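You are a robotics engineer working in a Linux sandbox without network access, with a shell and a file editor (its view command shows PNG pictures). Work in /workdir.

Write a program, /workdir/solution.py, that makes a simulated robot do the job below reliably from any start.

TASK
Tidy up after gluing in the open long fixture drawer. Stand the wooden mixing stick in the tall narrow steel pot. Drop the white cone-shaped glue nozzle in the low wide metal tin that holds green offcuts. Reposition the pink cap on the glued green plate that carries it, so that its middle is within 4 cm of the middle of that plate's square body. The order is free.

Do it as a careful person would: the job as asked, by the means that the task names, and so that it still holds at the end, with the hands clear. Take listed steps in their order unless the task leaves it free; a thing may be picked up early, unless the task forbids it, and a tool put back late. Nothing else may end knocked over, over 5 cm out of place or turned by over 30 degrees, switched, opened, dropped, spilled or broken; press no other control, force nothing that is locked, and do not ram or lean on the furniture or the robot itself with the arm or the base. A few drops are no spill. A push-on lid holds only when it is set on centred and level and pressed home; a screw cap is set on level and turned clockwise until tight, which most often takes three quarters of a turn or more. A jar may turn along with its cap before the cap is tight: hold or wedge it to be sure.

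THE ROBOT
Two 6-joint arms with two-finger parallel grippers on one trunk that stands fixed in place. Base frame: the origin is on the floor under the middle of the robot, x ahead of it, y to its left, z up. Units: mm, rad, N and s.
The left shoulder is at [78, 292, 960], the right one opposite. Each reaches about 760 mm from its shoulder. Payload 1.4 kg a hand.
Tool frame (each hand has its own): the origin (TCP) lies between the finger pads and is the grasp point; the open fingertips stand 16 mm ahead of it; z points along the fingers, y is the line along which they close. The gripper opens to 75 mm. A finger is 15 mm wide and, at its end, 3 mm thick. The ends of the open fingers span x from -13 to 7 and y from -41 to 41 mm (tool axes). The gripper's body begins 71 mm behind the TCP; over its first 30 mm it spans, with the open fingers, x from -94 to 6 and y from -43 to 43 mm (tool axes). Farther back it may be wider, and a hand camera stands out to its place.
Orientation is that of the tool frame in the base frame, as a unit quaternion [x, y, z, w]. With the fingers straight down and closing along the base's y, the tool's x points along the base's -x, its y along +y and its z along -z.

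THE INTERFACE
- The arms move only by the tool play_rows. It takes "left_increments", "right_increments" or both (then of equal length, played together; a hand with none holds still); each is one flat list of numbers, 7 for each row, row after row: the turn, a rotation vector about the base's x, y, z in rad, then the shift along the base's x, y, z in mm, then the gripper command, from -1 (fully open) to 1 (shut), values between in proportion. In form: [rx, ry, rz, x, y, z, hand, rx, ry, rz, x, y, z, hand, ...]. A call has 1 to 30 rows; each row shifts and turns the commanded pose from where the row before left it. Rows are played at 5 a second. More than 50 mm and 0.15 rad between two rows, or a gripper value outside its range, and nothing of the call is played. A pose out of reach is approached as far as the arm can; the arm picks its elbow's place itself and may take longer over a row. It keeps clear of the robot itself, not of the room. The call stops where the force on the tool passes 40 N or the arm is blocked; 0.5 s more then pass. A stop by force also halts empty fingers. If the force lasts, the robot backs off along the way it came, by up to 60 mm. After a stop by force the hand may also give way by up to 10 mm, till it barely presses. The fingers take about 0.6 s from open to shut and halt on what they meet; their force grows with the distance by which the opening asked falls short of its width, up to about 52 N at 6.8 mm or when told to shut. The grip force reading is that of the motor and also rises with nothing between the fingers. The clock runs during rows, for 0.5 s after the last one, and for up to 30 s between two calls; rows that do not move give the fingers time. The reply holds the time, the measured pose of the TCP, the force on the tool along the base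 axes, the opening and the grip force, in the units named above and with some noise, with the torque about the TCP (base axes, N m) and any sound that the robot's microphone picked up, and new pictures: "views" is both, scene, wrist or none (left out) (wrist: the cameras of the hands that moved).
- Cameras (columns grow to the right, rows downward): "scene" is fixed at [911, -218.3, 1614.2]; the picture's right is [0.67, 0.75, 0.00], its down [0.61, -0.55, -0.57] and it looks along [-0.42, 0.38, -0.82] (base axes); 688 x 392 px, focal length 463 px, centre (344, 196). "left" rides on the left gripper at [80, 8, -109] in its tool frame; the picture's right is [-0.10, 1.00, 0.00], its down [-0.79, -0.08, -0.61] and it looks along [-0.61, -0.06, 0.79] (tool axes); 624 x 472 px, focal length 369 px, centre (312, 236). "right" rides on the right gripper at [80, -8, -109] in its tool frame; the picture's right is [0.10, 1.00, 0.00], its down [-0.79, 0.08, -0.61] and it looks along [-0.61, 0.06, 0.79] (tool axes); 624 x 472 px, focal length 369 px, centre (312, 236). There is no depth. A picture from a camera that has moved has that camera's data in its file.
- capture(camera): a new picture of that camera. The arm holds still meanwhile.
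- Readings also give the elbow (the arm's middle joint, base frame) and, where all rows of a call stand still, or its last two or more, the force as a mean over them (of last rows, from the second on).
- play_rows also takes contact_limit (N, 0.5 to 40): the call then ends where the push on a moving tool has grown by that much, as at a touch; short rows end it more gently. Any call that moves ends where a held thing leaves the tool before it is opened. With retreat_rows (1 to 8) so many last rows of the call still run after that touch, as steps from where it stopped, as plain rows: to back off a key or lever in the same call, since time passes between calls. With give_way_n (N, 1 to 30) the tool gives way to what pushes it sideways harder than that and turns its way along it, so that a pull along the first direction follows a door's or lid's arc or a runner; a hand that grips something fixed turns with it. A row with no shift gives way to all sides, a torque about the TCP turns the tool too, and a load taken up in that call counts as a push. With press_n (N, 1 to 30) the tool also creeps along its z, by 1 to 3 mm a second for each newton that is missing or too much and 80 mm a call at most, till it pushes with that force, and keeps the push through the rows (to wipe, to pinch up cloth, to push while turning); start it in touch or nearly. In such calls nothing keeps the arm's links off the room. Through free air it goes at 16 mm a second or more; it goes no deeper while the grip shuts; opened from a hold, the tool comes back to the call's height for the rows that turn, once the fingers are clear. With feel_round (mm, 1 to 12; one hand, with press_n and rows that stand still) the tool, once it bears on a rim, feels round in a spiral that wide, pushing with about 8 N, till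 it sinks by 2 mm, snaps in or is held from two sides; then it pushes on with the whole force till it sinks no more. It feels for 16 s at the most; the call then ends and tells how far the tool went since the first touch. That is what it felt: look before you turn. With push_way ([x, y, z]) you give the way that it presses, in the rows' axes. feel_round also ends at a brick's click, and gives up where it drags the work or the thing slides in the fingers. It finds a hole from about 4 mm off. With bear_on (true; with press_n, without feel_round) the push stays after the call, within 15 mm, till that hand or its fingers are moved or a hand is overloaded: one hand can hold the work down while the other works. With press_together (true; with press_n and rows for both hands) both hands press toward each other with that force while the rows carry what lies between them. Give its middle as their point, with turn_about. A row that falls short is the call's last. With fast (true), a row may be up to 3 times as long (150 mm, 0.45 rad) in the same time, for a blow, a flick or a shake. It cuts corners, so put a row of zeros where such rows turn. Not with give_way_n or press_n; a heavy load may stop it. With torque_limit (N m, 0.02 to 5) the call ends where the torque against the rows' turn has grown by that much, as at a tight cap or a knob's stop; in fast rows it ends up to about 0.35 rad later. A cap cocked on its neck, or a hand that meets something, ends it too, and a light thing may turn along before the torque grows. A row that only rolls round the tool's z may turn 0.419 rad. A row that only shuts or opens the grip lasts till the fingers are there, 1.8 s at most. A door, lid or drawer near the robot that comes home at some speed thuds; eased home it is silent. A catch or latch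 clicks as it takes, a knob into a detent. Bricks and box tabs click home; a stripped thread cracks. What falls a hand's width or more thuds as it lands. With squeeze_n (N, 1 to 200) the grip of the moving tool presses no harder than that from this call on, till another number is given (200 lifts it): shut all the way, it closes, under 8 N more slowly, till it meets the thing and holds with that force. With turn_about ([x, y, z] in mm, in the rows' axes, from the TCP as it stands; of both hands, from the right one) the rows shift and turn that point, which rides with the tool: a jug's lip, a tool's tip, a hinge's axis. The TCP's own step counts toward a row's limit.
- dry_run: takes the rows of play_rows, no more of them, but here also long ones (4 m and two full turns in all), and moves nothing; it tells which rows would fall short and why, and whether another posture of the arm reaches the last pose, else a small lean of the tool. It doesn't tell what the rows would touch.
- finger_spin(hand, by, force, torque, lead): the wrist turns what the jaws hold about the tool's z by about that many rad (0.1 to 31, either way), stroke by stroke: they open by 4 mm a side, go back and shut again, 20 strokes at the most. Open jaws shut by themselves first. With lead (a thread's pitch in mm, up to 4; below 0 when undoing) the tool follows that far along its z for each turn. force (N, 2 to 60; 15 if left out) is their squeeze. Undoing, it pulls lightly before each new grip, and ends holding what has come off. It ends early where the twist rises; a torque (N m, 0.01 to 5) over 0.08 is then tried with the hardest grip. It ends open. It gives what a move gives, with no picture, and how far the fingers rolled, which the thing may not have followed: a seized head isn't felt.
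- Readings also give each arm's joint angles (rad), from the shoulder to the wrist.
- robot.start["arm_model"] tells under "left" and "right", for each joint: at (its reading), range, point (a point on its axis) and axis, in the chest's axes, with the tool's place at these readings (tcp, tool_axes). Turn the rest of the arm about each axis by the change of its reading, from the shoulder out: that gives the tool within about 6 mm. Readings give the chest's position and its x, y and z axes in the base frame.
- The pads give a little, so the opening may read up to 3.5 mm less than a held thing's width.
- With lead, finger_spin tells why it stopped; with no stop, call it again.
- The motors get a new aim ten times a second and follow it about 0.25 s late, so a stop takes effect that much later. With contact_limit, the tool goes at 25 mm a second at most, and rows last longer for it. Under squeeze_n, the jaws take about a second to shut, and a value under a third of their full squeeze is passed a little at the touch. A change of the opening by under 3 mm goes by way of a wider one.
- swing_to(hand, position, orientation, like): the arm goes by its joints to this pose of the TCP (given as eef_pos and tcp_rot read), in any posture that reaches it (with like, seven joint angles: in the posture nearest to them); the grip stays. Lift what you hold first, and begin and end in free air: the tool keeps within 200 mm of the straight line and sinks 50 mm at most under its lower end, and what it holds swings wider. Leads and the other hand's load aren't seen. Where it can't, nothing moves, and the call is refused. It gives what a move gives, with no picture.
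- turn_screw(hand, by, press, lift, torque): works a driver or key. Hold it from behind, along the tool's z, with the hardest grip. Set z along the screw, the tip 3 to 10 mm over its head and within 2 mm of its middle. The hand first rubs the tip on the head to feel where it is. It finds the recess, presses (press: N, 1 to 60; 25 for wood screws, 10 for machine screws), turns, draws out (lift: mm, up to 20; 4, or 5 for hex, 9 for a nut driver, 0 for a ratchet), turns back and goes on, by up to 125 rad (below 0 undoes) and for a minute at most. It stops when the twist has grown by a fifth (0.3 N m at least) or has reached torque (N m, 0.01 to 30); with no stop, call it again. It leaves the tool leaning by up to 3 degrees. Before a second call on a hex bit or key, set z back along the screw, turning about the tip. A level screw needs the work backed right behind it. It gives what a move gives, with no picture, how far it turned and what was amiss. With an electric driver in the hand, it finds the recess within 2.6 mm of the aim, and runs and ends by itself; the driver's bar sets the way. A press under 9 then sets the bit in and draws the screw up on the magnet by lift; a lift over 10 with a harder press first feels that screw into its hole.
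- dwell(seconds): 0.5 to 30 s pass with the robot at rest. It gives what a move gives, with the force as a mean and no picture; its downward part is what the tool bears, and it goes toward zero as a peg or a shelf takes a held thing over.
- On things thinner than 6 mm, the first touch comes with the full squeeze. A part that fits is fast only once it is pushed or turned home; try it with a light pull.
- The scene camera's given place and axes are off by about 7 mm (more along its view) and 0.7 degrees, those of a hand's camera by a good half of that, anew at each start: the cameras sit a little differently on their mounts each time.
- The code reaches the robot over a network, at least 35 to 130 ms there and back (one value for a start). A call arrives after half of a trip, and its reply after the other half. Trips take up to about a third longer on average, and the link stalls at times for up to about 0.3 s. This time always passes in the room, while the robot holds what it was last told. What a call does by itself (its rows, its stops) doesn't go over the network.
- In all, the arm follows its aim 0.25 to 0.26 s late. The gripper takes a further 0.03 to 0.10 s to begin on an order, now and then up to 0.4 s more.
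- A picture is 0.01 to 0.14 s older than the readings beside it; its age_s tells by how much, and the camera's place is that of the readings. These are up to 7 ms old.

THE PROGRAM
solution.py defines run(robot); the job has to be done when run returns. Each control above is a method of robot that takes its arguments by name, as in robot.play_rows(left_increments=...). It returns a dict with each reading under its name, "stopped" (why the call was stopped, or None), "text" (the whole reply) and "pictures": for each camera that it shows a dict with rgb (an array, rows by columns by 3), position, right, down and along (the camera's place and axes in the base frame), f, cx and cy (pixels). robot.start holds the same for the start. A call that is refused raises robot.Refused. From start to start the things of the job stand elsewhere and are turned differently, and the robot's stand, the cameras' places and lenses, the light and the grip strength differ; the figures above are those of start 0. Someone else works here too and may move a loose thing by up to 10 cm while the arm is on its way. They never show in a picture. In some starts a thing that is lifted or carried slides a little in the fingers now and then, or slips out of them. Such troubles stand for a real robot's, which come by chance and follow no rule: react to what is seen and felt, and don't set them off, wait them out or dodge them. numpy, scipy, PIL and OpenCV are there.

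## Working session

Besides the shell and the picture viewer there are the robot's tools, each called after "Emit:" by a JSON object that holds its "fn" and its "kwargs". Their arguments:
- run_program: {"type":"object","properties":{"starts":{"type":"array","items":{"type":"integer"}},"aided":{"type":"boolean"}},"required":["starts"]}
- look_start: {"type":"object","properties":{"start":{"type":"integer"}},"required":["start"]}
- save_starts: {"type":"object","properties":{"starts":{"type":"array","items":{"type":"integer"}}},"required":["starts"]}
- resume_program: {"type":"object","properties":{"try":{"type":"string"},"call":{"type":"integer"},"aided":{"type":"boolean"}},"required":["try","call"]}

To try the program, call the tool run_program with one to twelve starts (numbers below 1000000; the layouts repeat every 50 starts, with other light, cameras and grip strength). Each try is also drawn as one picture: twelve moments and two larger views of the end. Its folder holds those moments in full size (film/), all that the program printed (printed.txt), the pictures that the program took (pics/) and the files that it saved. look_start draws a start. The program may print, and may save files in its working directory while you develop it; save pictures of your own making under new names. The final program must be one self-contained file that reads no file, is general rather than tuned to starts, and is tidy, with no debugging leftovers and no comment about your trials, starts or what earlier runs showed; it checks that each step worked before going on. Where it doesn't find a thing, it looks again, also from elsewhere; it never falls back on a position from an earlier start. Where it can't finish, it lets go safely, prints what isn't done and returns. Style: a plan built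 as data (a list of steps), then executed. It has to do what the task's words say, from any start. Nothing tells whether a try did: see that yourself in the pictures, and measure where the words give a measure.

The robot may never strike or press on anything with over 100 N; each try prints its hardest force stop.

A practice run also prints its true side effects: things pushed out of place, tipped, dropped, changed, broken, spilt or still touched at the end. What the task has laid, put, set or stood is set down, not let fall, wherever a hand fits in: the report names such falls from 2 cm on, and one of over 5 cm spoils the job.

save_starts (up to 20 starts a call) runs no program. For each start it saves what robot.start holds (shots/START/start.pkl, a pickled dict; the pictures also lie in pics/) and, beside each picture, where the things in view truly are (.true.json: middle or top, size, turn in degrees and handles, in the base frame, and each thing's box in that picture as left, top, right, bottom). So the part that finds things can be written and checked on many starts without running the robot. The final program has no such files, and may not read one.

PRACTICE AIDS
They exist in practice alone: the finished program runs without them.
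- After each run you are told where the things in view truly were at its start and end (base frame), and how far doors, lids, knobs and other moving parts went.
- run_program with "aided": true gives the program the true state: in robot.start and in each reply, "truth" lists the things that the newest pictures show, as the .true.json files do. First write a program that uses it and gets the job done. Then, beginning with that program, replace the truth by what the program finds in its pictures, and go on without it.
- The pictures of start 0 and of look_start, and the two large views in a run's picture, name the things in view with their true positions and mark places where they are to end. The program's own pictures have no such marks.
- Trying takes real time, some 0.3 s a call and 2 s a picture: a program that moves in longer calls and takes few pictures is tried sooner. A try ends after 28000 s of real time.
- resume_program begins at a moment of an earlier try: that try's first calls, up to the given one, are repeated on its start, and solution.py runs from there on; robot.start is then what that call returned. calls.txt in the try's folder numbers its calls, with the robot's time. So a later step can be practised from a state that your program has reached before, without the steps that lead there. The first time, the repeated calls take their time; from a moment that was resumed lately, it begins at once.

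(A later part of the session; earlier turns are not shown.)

```bash
cd /workdir && cat src/c_arm.py src/d_things.py
```

```text
# ---------------------------------------------------------------- the arm

OPEN = 75.0
PAD = np.array([-2.0, 0.0, 8.0])
TIP_CORNERS = np.array([(7.0, 0, 16), (-10, 0, 16)])
NO_LOAD = np.zeros((0, 4))
TIP_BALLS = np.array([(3.0, 2, 12, 4), (-7, 2, 12, 4)])
FINGER_BALLS = np.array([(x, side, z, r) for z, side, r, xs in [(0, 3.5, 3.5, (3, -6, -16)), (-15, 5.5, 5.5, (1, -12, -26)),
                                                              (-30, 8, 8, (-1, -20, -38)), (-50, 12, 12, (-5, -30, -55, -78))]
                         for x in xs], float)
PALM_BALLS = np.array([(x, y, -86, 17) for x in (-10, -44, -78) for y in (-28, 0, 28)]
                      + [(-44, 0, z, 32) for z in (-115, -145, -175)]
                      + [(x, 5, -121, 8) for x in (0, 20, 40, 60)] + [(87, 8, -118, 19)], float)
LINK_RADII = np.array([50.0, 40, 40, 45, 38, 42])
FINGER_OUTLINE = np.array([[(-9, -0.4, 11), (-35, 0.8, -21)], [(5, 4.3, 12), (6, 6.8, -4)], [(6, 8.7, -12), (6, 17.7, -34)]])
USUAL_LEAD = np.radians([0.12, 0.6, 0.35, 0.25, 0.33, 0.25]) * [[-1], [1]]   # against each joint's friction, falling and rising

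# What the readings are off by: the joints, the arm's foot, the camera on its mount, and the rest at this posture.
JOINTS, FOOT, MOUNT, REST = slice(0, 6), slice(6, 9), slice(9, 15), slice(15, 21)
USUAL_ERRORS = np.r_[np.radians([1, 0.7, 0.7, 3, 2, 1.5]), 14, 14, 4, [0.007] * 3, 2.5, 2.5, 5, [0.004] * 3, [1.5] * 3]


def both_fingers(points, opening):
    """Points of one finger, given from its inner face, on both fingers."""
    one = np.array(points, float)
    one[:, 1] += opening / 2
    other = one.copy()
    other[:, 1] *= -1
    return np.r_[one, other]


def read_pose(reply, side):
    return np.array(reply[side + "_eef_pos"], float), Rotation.from_quat(reply[side + "_tcp_rot"]).as_matrix()


class Kinematics:
    """The chain of one arm in the base frame: a swivel, three pitch joints, a wrist yaw and a roll."""

    def __init__(self, start, side):
        model = start["arm_model"][side]
        points, axes, at = np.array(model["point"]) + start["chest position"], np.array(model["axis"]), model["at"]
        self.range = np.array(model["range"])[[0, 1, 3, 4, 5, 6]]
        self.foot = np.r_[points[0, :2], points[1, 2]]
        self.shoulder = length(points[1] - self.foot)
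        forearm = points[4] - points[3]
        self.upper, self.fore = length(points[3] - points[1]), length(forearm)
        self.bend = at[1] + at[3] - np.arctan2(length(forearm[:2]), forearm[2])
        self.wrist = abs((points[5] - points[4]) @ np.cross(axes[4], axes[5]))
        centre = points[5] + axes[5] * ((points[4] - points[5]) @ axes[5])
        self.tool = np.array(model["tool_axes"]) @ (np.array(model["tcp"]) + start["chest position"] - centre)

    def chain(self, joints):
        """The tool's place and axes, and the middles of the balls that cover the links."""
        q = np.moveaxis(np.asarray(joints, float), -1, 0)[..., None]
        out = heading(-q[0, ..., 0])

        def way(pitch):
            return np.sin(pitch) * out + np.cos(pitch) * UP

        elbow = self.foot + self.shoulder * out + self.upper * way(q[1])
        wrist = elbow + self.fore * way(q[1] + q[2] - self.bend)
        down, ahead = way(q[1] + q[2] + q[3]), way(q[1] + q[2] + q[3] - np.pi / 2)
        centre = wrist + self.wrist * down
        z = np.sin(q[4]) * down - np.cos(q[4]) * np.cross(UP, out)
        x = -np.cos(q[5]) * ahead + np.sin(q[5]) * np.cross(z, ahead)
        axes = np.stack([x, np.cross(z, x), z], -1)
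        links = np.stack([elbow, (2 * elbow + wrist) / 3, (elbow + 2 * wrist) / 3, wrist, centre, centre + 62 * ahead], -2)
        return centre + axes @ self.tool, axes, links

    def solve(self, place, axes):
        """The joints for a pose of the tool, and by how many mm the arm could stretch farther."""
        centre = place - axes @ self.tool - self.foot
        bearing = np.arctan2(centre[..., 1], centre[..., 0])
        out, z = heading(bearing), axes[..., 2]
        tilt = np.arctan2(dot(z, out), -z[..., 2])
        yaw = np.pi / 2 + np.arcsin(np.clip(dot(z, np.cross(UP, out)), -1, 1))
        far = length(centre[..., :2]) - self.shoulder - self.wrist * np.sin(tilt)
        high = centre[..., 2] + self.wrist * np.cos(tilt)
        span = np.hypot(far, high)
        fold = np.arccos(np.clip((span ** 2 - self.upper ** 2 - self.fore ** 2) / (2 * self.upper * self.fore), -1, 1))
        lift = np.arctan2(far, high) - np.arctan2(self.fore * np.sin(fold), self.upper + self.fore * np.cos(fold))
        ahead = out * np.cos(tilt)[..., None] + UP * np.sin(tilt)[..., None]
        roll = np.arctan2(-dot(axes[..., 1], ahead), -dot(axes[..., 0], ahead))
        joints = vec(-bearing, lift, fold + self.bend, np.pi - tilt - lift - fold - self.bend, yaw, roll)
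        return joints, self.upper + self.fore - span


class Arm:
    """One arm in the drawer's frame. It learns from its camera where it truly is, and moves against its friction."""

    def __init__(self, robot, side, origin, axes, reply):
        self.robot, self.side, self.origin, self.axes = robot, side, origin, axes
        self.kinematics = Kinematics(robot.start, side)
        self.errors, self.spread = np.zeros(21), np.diag(USUAL_ERRORS ** 2)
        self.grip, self.fits = OPEN, 0
        self.read(reply)
        self.take_up_from_here()
        place, axes = read_pose(robot.start, side)
        lens = View(robot.start["pictures"][side])
        self.lens_place, self.lens_axes = (lens.place - place) @ axes, axes.T @ lens.axes

    def read(self, reply):
        self.reading = read_pose(reply, self.side)
        self.joints = self.kinematics.solve(*self.reading)[0]
        self.opening = reply[self.side + "_width"]

    def take_up_from_here(self):
        self.aim, self.wanted = self.reading, self.joints
        self.rising, self.lead = np.zeros(6, int), USUAL_LEAD.copy()

    # Where it is.

    def pose(self, joints=None, errors=None):
        """The true place and axes of the tool at these joint readings."""
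        errors = self.errors if errors is None else errors
        place, axes, _ = self.kinematics.chain((self.joints if joints is None else joints) + errors[..., JOINTS])
        rest = errors[..., REST]
        return (place - self.origin) @ self.axes + errors[..., FOOT] + rest[..., 3:], turn(rest[..., :3]) @ self.axes.T @ axes

    def solve(self, place, axes):
        """The joint readings for a true pose, and the room (as mm) that is left to the reach and the joints' ends."""
        rest = self.errors[REST]
        joints, spare = self.kinematics.solve((place - self.errors[FOOT] - rest[3:]) @ self.axes.T + self.origin,
                                              self.axes @ turn(-rest[:3]) @ axes)
        joints = joints - self.errors[JOINTS]
        low, high = self.kinematics.range.T
        return joints, np.minimum(spare - 6, 150 * np.minimum(joints - low, high - joints).min(-1) - 3)

    def balls(self, joints, opening, load=NO_LOAD):
        """Balls that cover the load (given in the tool's frame), the fingers but for their tips, the hand and the links."""
        place, axes = self.pose(joints)
        local = np.r_[load, both_fingers(FINGER_BALLS, opening), PALM_BALLS]
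        hand = place[..., None, :] + local[:, :3] @ np.swapaxes(axes, -1, -2)
        links = self.kinematics.chain(joints + self.errors[JOINTS])[2]
        middles = np.concatenate([hand, (links - self.origin) @ self.axes + self.errors[FOOT]], -2)
        return middles, np.r_[local[:, 3], LINK_RADII]

    def camera(self, errors):
        place, axes = self.pose(errors=errors)
        mount = errors[..., MOUNT]
        return (place + apply(axes, self.lens_place + mount[..., 3:] @ self.lens_axes.T),
                axes @ self.lens_axes @ turn(mount[..., :3]))

    def learn(self, view, field, edges, parts, strict):
        """Corrects the named parts of the errors by where these edges lie in the picture."""
        steps = np.zeros(21)
        steps[parts] = 1e-4
        places, axes = self.camera(self.errors + np.diag(steps))
        slope = np.c_[turn_between(view.axes, axes) @ view.axes, (places - view.place) @ view.axes].T / 1e-4
        spread = slope @ self.spread @ slope.T + np.diag([1e-3] * 3 + [0.3] * 3) ** 2
        fit = fit_camera(view, field, edges, spread, strict)
        if fit:
            gain = self.spread @ slope.T @ np.linalg.inv(spread)
            self.errors = self.errors + gain @ fit[0]
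            self.spread = self.spread - gain @ (spread - fit[1]) @ gain.T
            view.place, view.axes = self.camera(self.errors)
        return bool(fit)

    def see(self, picture, empty):
        """The view of the hand's camera, after learning from the fingers' and the plates' outlines in it."""
        view = View(picture, *self.camera(self.errors))
        view.clear[int(0.74 * len(view.clear)):] = 0
        if empty and self.opening > OPEN - 3:
            place, axes = self.pose()
            points = np.linspace(FINGER_OUTLINE[:, 0], FINGER_OUTLINE[:, 1], 8, axis=1).reshape(-1, 3)
            along = both_fingers(np.repeat(unit(np.diff(FINGER_OUTLINE, axis=1)[:, 0]), 8, 0), 0)
            out = both_fingers(np.repeat([(0, -1, 0), (0, 1, 0), (0, 1, 0)], 8, 0), 0)
            edges = place + both_fingers(points, self.opening) @ axes.T, along @ axes.T, out @ axes.T
            self.learn(view, -1.5 * view.light, edges, MOUNT, False)
        place, axes = self.pose()
        border = int(np.clip(5 * np.sqrt(self.spread[MOUNT, MOUNT][3, 3]), 4, 14))
        for piece in ([(6, 0, 16), (5, 4, 16), (6, 9, -12), (6, 0, -50), (-9, 0, 14), (-60, 0, -50)],
                      [(6, 9, -12), (6, 28, -55), (6, 0, -55)]):
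            for finger in np.split(both_fingers(piece, self.opening), 2):
                view.hide(place + finger @ axes.T, border)
        hide_overhead(view)
        view.fitted = self.learn(view, view.green, plate_edges(view), slice(None), True)
        self.fits += view.fitted
        return view

    def forget_posture(self):
        self.lead = USUAL_LEAD.copy()
        self.errors[REST] = 0
        self.spread[REST, :] = self.spread[:, REST] = 0
        self.spread[REST, REST] = np.diag(USUAL_ERRORS[REST] ** 2)

    # How it moves.

    def play(self, aims, **options):
        """Plays a row for each of these joint aims, or more where the step is too long for one."""
        rows = []
        for place, axes in zip(*self.kinematics.chain(aims)[:2]):
            twist, shift = turn_between(self.aim[1], axes), place - self.aim[0]
            parts = int(max(length(twist) / 0.14, length(shift) / 45)) + 1
            rows += [[*twist / parts, *shift / parts, 1 - 2 * self.grip / OPEN]] * parts
            self.aim = place, axes
        for first in range(0, len(rows), 30):
            reply = self.robot.play_rows(**{self.side + "_increments": np.ravel(rows[first:first + 30]).tolist()}, **options)
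            self.read(reply)
            if reply["stopped"] or "out of reach" in reply["text"]:
                self.take_up_from_here()
                raise Trouble(reply["stopped"] or "a pose is out of reach")
        return reply

    def follow(self, corners, pace):
        """Goes straight by the joints through these readings, by at most pace mm a row."""
        aims = []
        for corner in corners:
            places, axes, _ = self.kinematics.chain(np.linspace(self.wanted, corner, 9))
            far = max(length(np.diff(places, axis=0)).max(), 270 * length(turn_between(axes[:-1], axes[1:])).max())
            moving = abs(corner - self.wanted) > 0.001
            self.rising = np.where(moving, corner > self.wanted, self.rising)
            aims += list(np.linspace(self.wanted, corner, int(8 * far / pace) + 2)[1:] + self.lead[self.rising, range(6)])
            self.wanted = corner
        self.play(np.array(aims + aims[-1:]))

    @property
    def miss(self):
        return length(self.pose(self.wanted)[0] - self.pose()[0])

    def settle(self, within):
        """Works off what friction has left between the readings and where they are wanted."""
        for _ in range(4):
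            behind = self.wanted - self.joints
            self.lead[self.rising, range(6)] += behind
            self.lead = self.lead.clip(USUAL_LEAD - 0.018, USUAL_LEAD + 0.018)
            if self.miss < within:
                return
            self.rising = np.where(abs(behind) > 0.0015, behind > 0, self.rising)
            self.follow([self.wanted], 20)
        if self.miss > 7:
            raise Trouble("something holds the arm up")

    def line(self, place, axes, pace):
        """Takes the tool straight to a pose nearby."""
        start, begun = self.pose(self.wanted)
        shares = np.linspace(0, 1, int(length(place - start) / pace) + 2)[1:, None]
        joints, room = self.solve(start + shares * (place - start), turn(shares * turn_between(begun, axes)) @ begun)
        if room.min() < -4:
            raise Trouble("a straight move leaves the arm's reach")
        self.follow(joints, 1.5 * pace)

    def hold_still(self, rows, **options):
        return self.play(np.repeat([self.kinematics.solve(*self.aim)[0]], rows, 0), **options)

    def set_grip(self, opening, rows, **options):
        self.grip = opening
        self.hold_still(rows, **options)


# ---------------------------------------------------------------- the things

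def mean_seen(values, seen):
    return (values * seen).sum(-1) / (seen.sum(-1) + 1e-3)


class Thing:
    """A round thing of the job. Its pose is its middle and its axis; on the ground it has a spot (x, y, heading)."""
    name, step, headings, sure, caution, slack = "", 5.0, [0.0], 0.35, 0.15, 1.2

    def __init__(self):
        self.middle = self.axis = None
        self.stowed, self.vague = False, 0.0

    def place_at(self, middle, axis, vague=0.0):
        self.middle, self.axis, self.vague = middle, axis, vague

    def lying(self, spots):
        raise NotImplementedError

    def distance(self, points):
        raise NotImplementedError

    def evidence(self, view, middle, axis, blur):
        """How well each pose matches the picture (0 to 1), and which share of it the camera sees."""
        raise NotImplementedError

    def match(self, views, middle, axis, blur=0.0):
        """The match over all views, the nearer ones counting more, and the largest share seen."""
        total, weights, most = 0.0, 0.0, 0.0
        for view in views:
            parts = [self.evidence(view, middle[i:i + 8000], axis[i:i + 8000], blur) for i in range(0, len(middle), 8000)]
            good, seen = np.concatenate(parts, 1)
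            weight = seen * np.minimum(1.2 * view.focal / length(middle - view.place), 1.5)
            total, weights, most = total + good * weight, weights + weight, np.maximum(most, seen)
        return total / (weights + self.caution) * ramp(most, 0.1, 0.7), most

    def best_of(self, views, trials, steps, pose, least_blur, doubt=lambda trials: 0):
        """Climbs from the best of these trials, each marked down by its doubt. Returns the match and the pose."""
        chance, steps = np.random.default_rng(0), np.array(steps, float)
        for keep, brood in ((300, 6), (60, 15), (20, 30), (8, 50), (4, 80), (2, 120), (1, 1)):
            blur = max(0.7 * steps.max(), least_blur)
            scores = self.match(views, *pose(trials), blur)[0] - doubt(trials)
            trials = trials[np.argsort(-scores)[:5000]]
            if keep > 20:
                trials = trials[np.sort(np.unique(np.round(trials / steps / 3), axis=0, return_index=True)[1])]
            trials, steps = trials[:keep], steps * 0.65
            if keep > 1:
                trials = np.r_[trials, chance.normal(np.repeat(trials, brood, 0), steps)]
        middle, axis = pose(trials)
        return scores.max(), middle[0], axis[0]

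    def search(self, views):
        """The best match on the ground anywhere in the drawer."""
        spots = combinations(np.arange(RAIL_X + 4, 100, self.step), np.arange(-225, 525, self.step), self.headings)
        return self.best_of(views, spots[self.may_lie_at(spots)], [self.step, self.step, 0.03 * self.step], self.lying, self.slack + 0.8)

    def search_nearby(self, views):
        """The best match on the ground close to where it was."""
        steps = np.array([2.5, 2.5, 0.06])
        spots = combinations(range(-3, 4), range(-3, 4), range(-2, 3)) * steps
        return self.best_of(views, spots + [*self.middle[:2], np.arctan2(*self.axis[1::-1])], steps, self.lying, self.slack)

    def may_lie_at(self, spots):
        return np.ones(len(spots), bool)


class Rod(Thing):
    """A long thing; profile gives its radius along its axis."""
    profile, rest, slope = np.zeros((2, 2)), 0.0, 0.0

    @property
    def half(self):
        return self.profile[-1, 0]

    def lying(self, spots):
        return (vec(spots[:, 0], spots[:, 1], ground_at(spots) + self.rest),
                heading(spots[:, 2]) * np.cos(self.slope) - UP * np.sin(self.slope))

    def distance(self, points):
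        along = np.clip((points - self.middle) @ self.axis, -self.half, self.half)
        return length(points - self.middle - along[..., None] * self.axis) - np.interp(along, *self.profile.T)

    def balls(self, middle, axis):
        along = np.linspace(2 - self.half, self.half - 2, 8)
        return np.c_[middle + along[:, None] * axis, np.interp(along, *self.profile.T)]

    def probes(self, view, middle, axis, blur, stations):
        """Pixels on the axis at the stations, pairs just inside and outside the sides and the two ends,
        and which of these pairs are in sight."""
        spine = middle[:, None] + stations[:, None] * axis[:, None]
        pixels, far = view.pixel(spine), length(spine - view.place)
        ends = view.pixel(middle[:, None] + np.array([[-self.half], [self.half]]) * axis[:, None])
        along, scale = unit(ends[:, 1:] - ends[:, :1]), view.focal / far
        across, radius = along[..., ::-1] * [1, -1], np.interp(stations, *self.profile.T) * scale
        gap = np.maximum(blur * scale, 1.3)
        inner, outer = np.maximum(radius - gap, 0)[..., None] * across, (radius + gap)[..., None] * across
        bulge = self.profile[[0, -1], 1] * scale[:, [0, -1]] * abs(dot(unit(middle - view.place), axis))[:, None]
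        outward, gap = along * [[-1], [1]], 1.5 * gap[:, [0, -1], None]
        ends = ends + bulge[..., None] * outward
        inside = np.concatenate([pixels - inner, pixels + inner, ends - gap * outward], 1)
        outside = np.concatenate([pixels - outer, pixels + outer, ends + gap * outward], 1)
        seen = view.seen(inside, np.c_[far, far, far[:, [0, -1]]]) * view.sample(view.clear, outside)
        return pixels, inside, outside, seen


class Stick(Rod):
    name, headings, slack = "mixing stick", np.radians(np.arange(0, 180, 6)), 1.6
    profile, rest = np.array([(-75, 4.3), (75, 4.3)]), 5.5

    def evidence(self, view, middle, axis, blur):
        stations = np.linspace(-68, 68, 6 if blur > 2.5 else 12)
        _, inside, outside, seen = self.probes(view, middle, axis, blur, stations)
        seen[:, -2:] *= len(stations) / 4
        contrast = view.sample(view.wood, inside) - view.sample(view.wood, outside)
        return mean_seen(contrast, seen), seen.sum(-1) / (2.5 * len(stations))


class Nozzle(Rod):
    name, headings, sure, caution = "glue nozzle", np.radians(np.arange(0, 360, 10)), 0.27, 1.2
    profile, rest, slope = np.array([(-42.5, 10.5), (-30.5, 10.5), (-30, 8.5), (42.5, 1.7)]), 6.8, 0.12

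    def evidence(self, view, middle, axis, blur):
        stations = np.array([-35, -20, -2, 16, 34.0] if blur > 2.5 else [-39, -33, -26, -17, -8, 1, 10, 19, 28, 37.0])
        spine, inside, outside, seen = self.probes(view, middle, axis, blur, stations)
        cone = stations > -30
        spine, spine_seen = spine[:, cone], np.minimum(*np.split(seen[:, :-2], 2, 1))[:, cone]
        seen[:, -2:] *= len(stations) / 5
        contrast = view.sample(view.light, inside) - view.sample(view.light, outside)
        outline = mean_seen(np.maximum(ramp(contrast, 0.03, 0.35), 0.5 * ramp(-contrast, 0.1, 0.35)), seen)
        white = mean_seen(view.sample(view.white, spine), spine_seen)
        uneven = mean_seen(abs(np.diff(view.sample(view.light, spine))), spine_seen[:, 1:] * spine_seen[:, :-1])
        return outline * white * (1 - 0.8 * ramp(uneven, 0.03, 0.15 + 0.05 * blur)), seen.sum(-1) / (2.4 * len(stations))


class Round(Thing):
    """A squat thing that stands upright."""
    radius = height = 0.0

    @property
    def top(self):
        return self.middle[2] + self.height / 2

    def lying(self, spots):
        return vec(spots[:, 0], spots[:, 1], ground_at(spots) + self.height / 2), np.tile(UP, (len(spots), 1))

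    def distance(self, points):
        beside, above = length((points - self.middle)[..., :2]) - self.radius, points[..., 2] - self.top
        return np.hypot(np.maximum(beside, 0), np.maximum(above, 0)) + np.minimum(np.maximum(beside, above), 0)

    @staticmethod
    def ring(axis, count):
        first = unit(np.cross(axis, [0.6, 0.8, 0.01]))[:, None]
        angles = np.linspace(0, 2 * np.pi, count, endpoint=False)[:, None]
        return first * np.cos(angles) + np.cross(axis[:, None], first) * np.sin(angles)


class Cap(Round):
    name, radius, height, step = "pink cap", 35.5, 26.0, 8.0

    def balls(self, middle, axis):
        return np.c_[middle + (self.radius - 12) * self.ring(axis[None], 8)[0], np.full(8, 14.0)]

    def evidence(self, view, middle, axis, blur):
        out, ray = self.ring(axis, 32), unit(middle - view.place)[:, None]
        side = np.sign(dot(out, ray) * -dot(axis[:, None], ray))[..., None]
        gap = np.maximum(blur, 1.5 * length(middle - view.place) / view.focal)[:, None, None]
        edge = middle[:, None] + (11.2 * side - 2.3) * axis[:, None] + (34.1 - 1.7 * side) * out
        inside, outside = edge - gap * out, edge + gap * out
        seen = view.seen(view.pixel(inside), length(inside - view.place) - 5) * view.at(view.clear, outside)
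        return mean_seen(view.at(view.pink, inside) - view.at(view.pink, outside), seen), seen.mean(-1)


class Vessel(Round):
    """An open metal vessel, known by its bright rim over a plain grey wall."""
    step, slack = 2.5, 0.0

    def may_lie_at(self, spots):
        return spots[:, 0] < -100 - self.radius

    def distance(self, points):
        return np.hypot(length((points - self.middle)[..., :2]) - self.radius + 1, np.maximum(points[..., 2] - self.top, 0)) - 1

    def evidence(self, view, middle, axis, blur):
        out = self.ring(axis, 20 if blur > 1.5 else 48)
        rim = middle[:, None] + UP * self.height / 2 + (self.radius - 1) * out
        on = view.pixel(rim)
        across = unit(view.pixel(rim + np.cross(UP, out)) - on)[..., ::-1] * [1, -1]
        gap = np.maximum(2.5 * view.focal / length(rim - view.place), 2.0)[..., None] * across
        seen = view.sample(view.clear, on + gap) * view.sample(view.clear, on - gap)
        bright = view.sample(view.light, on)
        one, other = bright - view.sample(view.light, on + gap), bright - view.sample(view.light, on - gap)
        edge = np.maximum(ramp(np.minimum(one, other), 0, 0.15), 0.6 * ramp(abs(one - other), 0.08, 0.35))
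        upper, lower = view.pixel(rim - 10 * UP), view.pixel(rim - 22 * UP)
        plain = 1 - ramp(abs(view.sample(view.light, upper) - view.sample(view.light, lower)), 0.15, 0.5)
        plain *= 1 - ramp(view.sample(view.tint, upper), 0.17, 0.3)
        return mean_seen(edge, seen) * mean_seen(plain, seen * view.sample(view.clear, lower)) ** 2, seen.mean(-1)


class Pot(Vessel):
    name, radius, height, sure = "steel pot", 28.0, 75.0, 0.3


class Tin(Vessel):
    name, radius, height, sure = "scrap tin", 45.0, 50.0, 0.25

    def evidence(self, view, middle, axis, blur):
        good, seen = super().evidence(view, middle, axis, blur)
        inside = view.pixel(middle[:, None] + 4 * UP + 18 * self.ring(axis, 14))
        no_offcuts = view.sample(view.clear, inside).mean(-1) * (1 - view.sample(view.near_green, inside).max(-1))
        return good * (1 - 0.7 * no_offcuts), seen
```

```bash
cd /workdir && cat src/e_bench.py src/g_plan.py src/z_dev.py
```

```text
# ---------------------------------------------------------------- the work place

TRUNK = np.array([[(-200, -380, 0), (120, 380, 1020)]], float)
PARKING = np.array([230.0, -330.0, 1026.0])
SURVEY = np.array([(-130, -90, 790), (-130, 160, 790), (-150, 20, 780), (-140, 300, 790), (-20, 0, 800), (-200, -120, 770)], float)


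class Bench:
    """The drawer with what is known to lie in it, and the left arm that looks and travels there."""

    def __init__(self, robot):
        self.robot, self.chance = robot, np.random.default_rng(0)
        self.things = self.pot, self.tin, self.cap, self.stick, self.nozzle = Pot(), Tin(), Cap(), Stick(), Nozzle()
        self.arm = self.scene_camera = None
        self.other_hand = read_pose(robot.start, "right")[0]
        self.held = self.hold = self.way_out = None
        self.views = []

    def has_room(self):
        return self.other_hand[1] < PARKING[1] + 130

    def make_room(self):
        """Parks the right hand beside the work."""
        if not self.has_room():
            reply = self.robot.play_rows(right_increments=[0, 0, 0, *(PARKING - self.other_hand) / 12, -1] * 12)
            self.other_hand = read_pose(reply, "right")[0]

    def find_drawer(self):
        """Fixes the drawer's frame and the scene camera in it; between tries the left hand gets out of the picture."""
        for attempt in range(3):
            aside = [0, 0, 0, -3, 15, 5, -1] * 5 * bool(attempt)
            reply = self.robot.play_rows(left_increments=aside + [0, 0, 0, 0, 0, 0, -1], views="scene")
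            found = find_drawer(reply["pictures"]["scene"])
            if found:
                self.arm, self.scene_camera = Arm(self.robot, "left", *found[:2], reply), found[2:]
                self.views = [self.scene_view(reply)]
                for thing in (self.pot, self.tin, self.cap, self.stick):
                    self.find(thing, self.views)
                return
        raise Trouble("the drawer with its green plates is not to be seen")

    # Room to move.

    def distance(self, points, without=()):
        in_base = points @ self.arm.axes.T + self.arm.origin
        found = [box_distance(points, FURNITURE), box_distance(in_base, TRUNK), length(in_base - self.other_hand - 120 * UP) - 170]
        return np.min(found + [thing.distance(points) - thing.vague for thing in self.things
                               if thing.middle is not None and thing is not self.held and thing not in without], 0)

    def gaps(self, joints, opening, load=NO_LOAD, without=()):
        middles, radii = self.arm.balls(joints, opening, load)
        return (self.distance(middles, without) - radii).min(-1)

    def free_gaps(self, joints):
        """The gaps of the arm as it is now, with its fingertips and its load."""
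        tips = both_fingers(TIP_BALLS, self.arm.opening)
        return self.gaps(joints, self.arm.opening, np.r_[tips, self.held.balls(*self.hold)] if self.held else tips)

    @property
    def margin(self):
        return 18.0 if self.arm.fits >= 2 else 40.0

    def travel(self, goal):
        """Goes to these joint readings by the shortest of many routes that keeps the margin, and settles there."""
        arm, count = self.arm, 900
        ends = np.array([arm.wanted, goal])
        boldness = np.linspace(0, 1, count)[:, None, None] ** 0.6
        shares = np.sort(self.chance.uniform(-0.3, 1.3, (count, 2, 1)).clip(0, 1), 1)
        places, axes = arm.pose(ends[0] + shares * (ends[1] - ends[0]))
        places = places + boldness * self.chance.normal([-25, 0, 70], [45, 45, 40], (count, 2, 3))
        vias, room = arm.solve(places, turn(boldness * self.chance.normal(0, 0.2, (count, 2, 3))) @ axes)
        routes = np.concatenate([np.repeat(ends[None, :1], count, 0), vias, np.repeat(ends[None, 1:], count, 0)], 1)
        routes = routes[room.min(1) >= min(arm.solve(*arm.pose(ends))[1].min() - 3, 5)]
        effort = length(np.diff(arm.pose(routes)[0], axis=1)).sum(1) + 60 * length(np.diff(routes, axis=1)).sum(1)
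        routes, end_gaps, best = routes[np.argsort(effort)], self.free_gaps(ends), (-np.inf, None)
        for batch in np.array_split(routes, len(routes) // 30 + 1) if len(routes) else []:
            joints = np.moveaxis(np.linspace(batch[:, :-1], batch[:, 1:], 14), 0, 2).reshape(len(batch), -1, 6)
            from_ends = length(arm.pose(joints)[0][:, :, None] - arm.pose(ends)[0])
            spare = (self.free_gaps(joints) - np.minimum((end_gaps - 2 + 0.1 * from_ends).min(-1), self.margin)).min(1)
            first = np.minimum(spare, 0).argmax()
            best = max(best, (spare[first], batch[first]), key=lambda pair: pair[0])
            if best[0] >= 0:
                break
        if best[0] < -7:
            raise Trouble("there is no clear way for the arm")
        arm.forget_posture()
        arm.follow(best[1][1:], 18 if self.held else 28)
        arm.settle(3)

    def back_out(self):
        """Leaves a tight place by the way it came."""
        if self.way_out:
            way_out, self.way_out = self.way_out, None
            self.arm.line(*way_out, 10)

    def withdraw(self):
        self.look_at(SURVEY[2], least_gap=75)

    def is_clear(self):
        return not self.held and self.free_gaps(self.arm.joints) > 40

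    # Looking.

    def scene_view(self, reply):
        view = View(reply["pictures"]["scene"], *self.scene_camera)
        hide_overhead(view)
        view.hide_balls(*self.arm.balls(self.arm.joints, self.arm.opening))
        return view

    def look(self):
        """Takes a picture with the hand's camera and one with the scene camera."""
        reply = self.arm.hold_still(1, views="both")
        self.views = [self.arm.see(reply["pictures"][self.arm.side], empty=not self.held), self.scene_view(reply)]
        if self.held:
            self.measure_hold()
            load = self.held.balls(self.held.middle, self.held.axis)
            for view in self.views:
                view.hide_balls(load[:, :3], load[:, 3] + 4)

    def look_at(self, target, earlier=(), least_gap=0):
        """Looks at a place from close above it, with the plates' edges in the picture, and unlike the earlier views."""
        arm, count = self.arm, 12000
        axes = frames(self.chance.normal(-UP, [0.45, 0.45, 0], (count, 3)), heading(self.chance.uniform(0, 7, count)))
        sight = apply(axes @ arm.lens_axes, unit(self.chance.uniform([-0.25, -0.35, 1], [0.25, -0.12, 1], (count, 3))))
        far = self.chance.uniform(190, 360, count)
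        eyes = target - sight * far[:, None]
        joints, room = arm.solve(eyes - axes @ arm.lens_place, axes)
        keep = (room > 15) & (sight[:, 2] < -0.6)
        axes, sight, far, eyes, joints = axes[keep], sight[keep], far[keep], eyes[keep], joints[keep]
        points, along, _ = plate_edges(self.views[0])
        local = (points - eyes[:, None]) @ (axes @ arm.lens_axes)
        right, down = abs(local[..., 0]) / local[..., 2].clip(1), local[..., 1] / local[..., 2].clip(1)
        shown = (down > -0.58) & (right < 0.75) & ((down < -0.1) | ((right < 0.2) & (down < 0.25)))
        cost = far / 150 + 2.5 * sight[:, 2] + 0.25 * length(joints - arm.wanted)
        worth, enough = (1.5, 20) if arm.fits >= 2 else (6, 55)
        cost -= worth * np.sqrt(np.minimum(shown @ abs(along[:, :2]) / enough, 1).prod(-1))
        cost += 3 * (self.distance(np.linspace(eyes, target + 50 * unit(eyes - target), 8)).min(0) < 10)
        for view in earlier:
            cost += 1.2 * (1 - ramp(length(eyes - view.place), 0, 130))
            cost += 1.0 * (1 - ramp(length(turn_between(view.axes, axes @ arm.lens_axes)), 0, 1.1))
        cost += 100 * (self.free_gaps(joints) < max(self.margin + 8, least_gap))
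        if not len(cost) or cost.min() > 50:
            raise Trouble("there is no room to look from")
        self.travel(joints[cost.argmin()])
        self.look()

    def shade(self, views):
        for view in views:
            view.shade([vessel for vessel in (self.pot, self.tin) if vessel.middle is not None])

    def find(self, thing, views):
        """Searches the whole drawer for a thing; tells whether it was found."""
        match, middle, axis = thing.search(views)
        if match >= thing.sure:
            thing.place_at(middle, axis)
        return match >= thing.sure

    def loose_things(self):
        return [thing for thing in self.things if thing is not self.held and not thing.stowed]

    def missing(self):
        """Follows the things in the newest pictures, and returns those that are no longer in their places."""
        gone = []
        self.shade(self.views)
        for thing in self.loose_things():
            if thing.middle is None:
                continue
            seen = [thing.evidence(view, thing.middle[None], thing.axis[None], 0)[1][0] for view in self.views]
            match, middle, axis = thing.search_nearby(self.views)
            if match < 0.6 * thing.sure and max(seen) > 0.7:
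                gone.append(thing)
            elif match >= thing.sure and seen[0] > 0.5:
                thing.place_at(middle, axis)
        return gone

    def survey(self, sought=None):
        """Looks from several sides until these things, or else all, are found."""
        sought, views = sought or self.loose_things(), []
        targets = [thing.middle for thing in sought if thing.middle is not None] * 2 if len(sought) < 3 else []
        for target in targets + list(SURVEY):
            self.look_at(target, views)
            views = (self.views[:1] if self.views[0].fitted else []) + views[:2]
            if len(views) >= 2 and self.arm.fits >= 3:
                for thing in list(sought):
                    self.shade(views + self.views[1:])
                    if self.find(thing, views + self.views[1:]):
                        sought.remove(thing)
                if not sought:
                    return
        raise Trouble("not found: " + ", ".join(thing.name for thing in sought))

    def measure_hold(self):
        """Finds how the held thing has slid and swung between the pads."""
        place, axes = self.arm.pose()
        middle, axis = self.hold

        def held(trials):
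            swing = turn(vec(0, trials[:, 2], 0))
            return apply(swing, middle - PAD) + PAD + vec(trials[:, 0], 0, trials[:, 1]), apply(swing, axis)

        def in_drawer(trials):
            middles, ways = held(trials)
            return place + middles @ axes.T, ways @ axes.T

        steps = np.array([3, 3, 0.05])
        trials = combinations(range(-7, 8), range(-7, 8), range(-12, 13)) * steps
        match, found, way = self.held.best_of(self.views, trials, steps, in_drawer, self.held.slack,
                                              lambda trials: 0.012 * length(trials / steps))
        if match >= self.held.sure:
            self.hold = (found - place) @ axes, way @ axes
        self.held.place_at(place + axes @ self.hold[0], axes @ self.hold[1])


# ---------------------------------------------------------------- the plan

Step = namedtuple("Step", "title action check needed recover give_up", defaults=(False, None, None))
TRIES, ROUNDS = 3, 2


def make_plan(bench):
    errands = [DropNozzle(bench, bench.nozzle, bench.tin), CentreCap(bench, bench.cap), StandStick(bench, bench.stick, bench.pot)]
    return [Step("park the right hand", bench.make_room, bench.has_room, needed=True),
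            Step("find the drawer", bench.find_drawer, lambda: bench.arm is not None, needed=True),
            Step("survey the drawer", bench.survey, lambda: bench.arm.fits >= 3, needed=True),
            *(Step(errand.title, errand.carry_out, errand.is_done, False, errand.recover, errand.give_up) for errand in errands),
            Step("take the hand away", bench.withdraw, bench.is_clear)]


def perform(step, troubles):
    """Tries a step until its check holds, and tells whether it does."""
    def attempt(part):
        try:
            return part() if part else None
        except troubles as trouble:
            print(f"{step.title}: {trouble}")
            if part is not step.recover:
                attempt(step.recover)

    for _ in range(TRIES):
        attempt(step.action)
        if attempt(step.check):
            return True
    attempt(step.give_up)
    return False


def run(robot):
    plan = make_plan(Bench(robot))
    left = list(plan)
    for _ in range(ROUNDS):
        for step in list(left):
            if perform(step, (Trouble, robot.Refused)):
                left.remove(step)
            elif step.needed:
                break
        if not left:
            print("all done")
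            return
        left = [step for step in plan if step in left or step is plan[-1]]
    print("not done:", "; ".join(step.title for step in left[:-1]) or left[0].title)


# ---- development hooks
import pickle, time, traceback
_LOG=[];_T={};_OUT=open('dev.txt','w');_S={}
_NAMES={'mixing stick':'mixing stick','glue nozzle':'glue nozzle','pink cap':'pink cap','steel pot':'stick pot','scrap tin':'scrap tin'}
_RW=turn(UP*np.radians(-45))
np.set_printoptions(precision=1,suppress=True,linewidth=200)
def _p(*a): print('[%3d %4.0f]'%(_S.get('n',0),_S.get('t',0)),*a,file=_OUT,flush=True)
def _truth(r):
    if 'truth' not in r: return
    if 'o' not in _S:
        c=np.array([t for t in r['truth'] if t['name']=='pink cap'][0]['centre'][:2])
        _S['o']=np.r_[np.array([646,4.7])+_RW[:2,:2]@(np.round(_RW[:2,:2].T@(c-[653,96.7])/50)*50),0]
    for t in r['truth']:
        if t['name'] in _NAMES.values():
            m=(np.array(t['centre'])-_S['o'])@_RW
            a=_RW.T@turn(UP*np.radians(t.get('yaw',0)))@turn(np.array([np.radians(t.get('tilt',0)),0,0]))@UP
            if t['name'] in _T and length(m-_T[t['name']][0])>3 and not (_S['b'].held and _NAMES[_S['b'].held.name]==t['name']): _p('  TRUE moved',t['name'],_T[t['name']][0],'->',m,a)
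            _T[t['name']]=(m,a)
class _Robot:
    def __init__(s,r): s.r=r;s.start=r.start;s.Refused=r.Refused
    def __getattr__(s,k):
        def f(**kw):
            r=getattr(s.r,k)(**kw);_S['n']=_S.get('n',0)+1;_S['t']=r.get('t',0);_truth(r)
            ex=[l for l in r['text'].split('\n') if l and not l.startswith(('t:','left_','right_','chest','left joints','right joints','truth'))]
            if (ex and k!='capture') or r['stopped']: _p('  REPLY',r['stopped'],[e[:160] for e in ex[:3]])
            return r
        return f
def _err(th,m,a):
    if _NAMES[th.name] not in _T: return ''
    tm,ta=_T[_NAMES[th.name]];return 'err %s %.0fdeg'%(m-tm,np.degrees(np.arccos(min(abs(a@ta),1))))
def _wrap(cls,name,after):
    f=getattr(cls,name)
    def g(s,*a,**k):
        t=time.process_time();r=f(s,*a,**k);after(s,r,time.process_time()-t,*a);return r
    setattr(cls,name,g)
def _pack(v): return (cv2.imencode('.png',v.rgb)[1],v.focal,v.centre,v.place,v.axes,np.packbits(v.clear>0.5),v.fitted)
def _looked(b,r,t):
    _LOG.append(dict(n=_S['n'],views=[_pack(v) for v in b.views],truth=dict(_T),held=b.held and b.held.name,hold=b.hold,pose=b.arm.pose(),joints=b.arm.joints,opening=b.arm.opening,
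        est={th.name:(th.middle,th.axis,th.stowed) for th in b.things}))
    _p('look',len(_LOG)-1,'' if b.views[0].fitted else 'NOFIT',b.arm.pose()[0].round().astype(int))
_wrap(Bench,'look',_looked)
_wrap(Bench,'__init__',lambda b,r,t,*a:_S.update(b=b))
_wrap(Thing,'best_of',lambda th,r,t,v,tr,*a:(sys._getframe(2).f_code.co_name not in('search_nearby','search') or r[0]<th.sure+.05 or th.name=='glue nozzle' or (_NAMES[th.name] in _T and length(r[1]-_T[_NAMES[th.name]][0])>6)) and _p('   ',sys._getframe(2).f_code.co_name,th.name,len(v),'%.2f'%r[0],_err(th,*r[1:]) or r[1],'%.1fs'%t))
_wrap(Bench,'missing',lambda b,r,t:r and _p('MISSING',[x.name for x in r]))
_wrap(Arm,'follow',lambda a,r,t,c,p:(p<7 or length(a.pose(a.wanted)[0]-a.pose()[0])>7) and _p('    miss',np.round((a.wanted-a.joints)*57.3,1),a.pose(a.wanted)[0]-a.pose()[0]))
_wrap(Arm,'set_grip',lambda a,r,t,o,*x:o==0 and _p('grip',o,'->',a.opening))
_wrap(Errand,'best_grasp',lambda e,r,t,*a:_p('grasp',r[0],'z',np.round(r[1][:,2],2).tolist(),'y',np.round(r[1][:,1],2).tolist(),'hold',r[3][0],'gap %.0f'%e.bench.gaps(e.bench.arm.solve(r[0],r[1])[0],e.opening,without=[e.thing]),'room %.0f'%e.bench.arm.solve(r[0],r[1])[1],'%.1fs'%t))
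_wrap(Errand,'choose_put',lambda e,r,t,*a:_p('put',r[0],'z',np.round(r[1][:,2],2).tolist(),'axis',np.round(r[1]@e.bench.hold[1],2).tolist(),'gap %.0f'%e.bench.gaps(e.bench.arm.solve(r[0],r[1])[0],e.release,without=[e.thing]),'room %.0f'%e.bench.arm.solve(r[0],r[1])[1],'%.1fs'%t))
import sys
_run=run;_print=print
def print(*a,**k):
    _print(*a,**k)
    if 'file' not in k: _p('PRINT',*a)
def run(robot):
    _S['b']=None;_truth(robot.start)
    try: _run(_Robot(robot))
    except Exception: _print(traceback.format_exc()[-900:]);_p(traceback.format_exc())
    finally: pickle.dump(_LOG,open('log.pkl','wb'))
```

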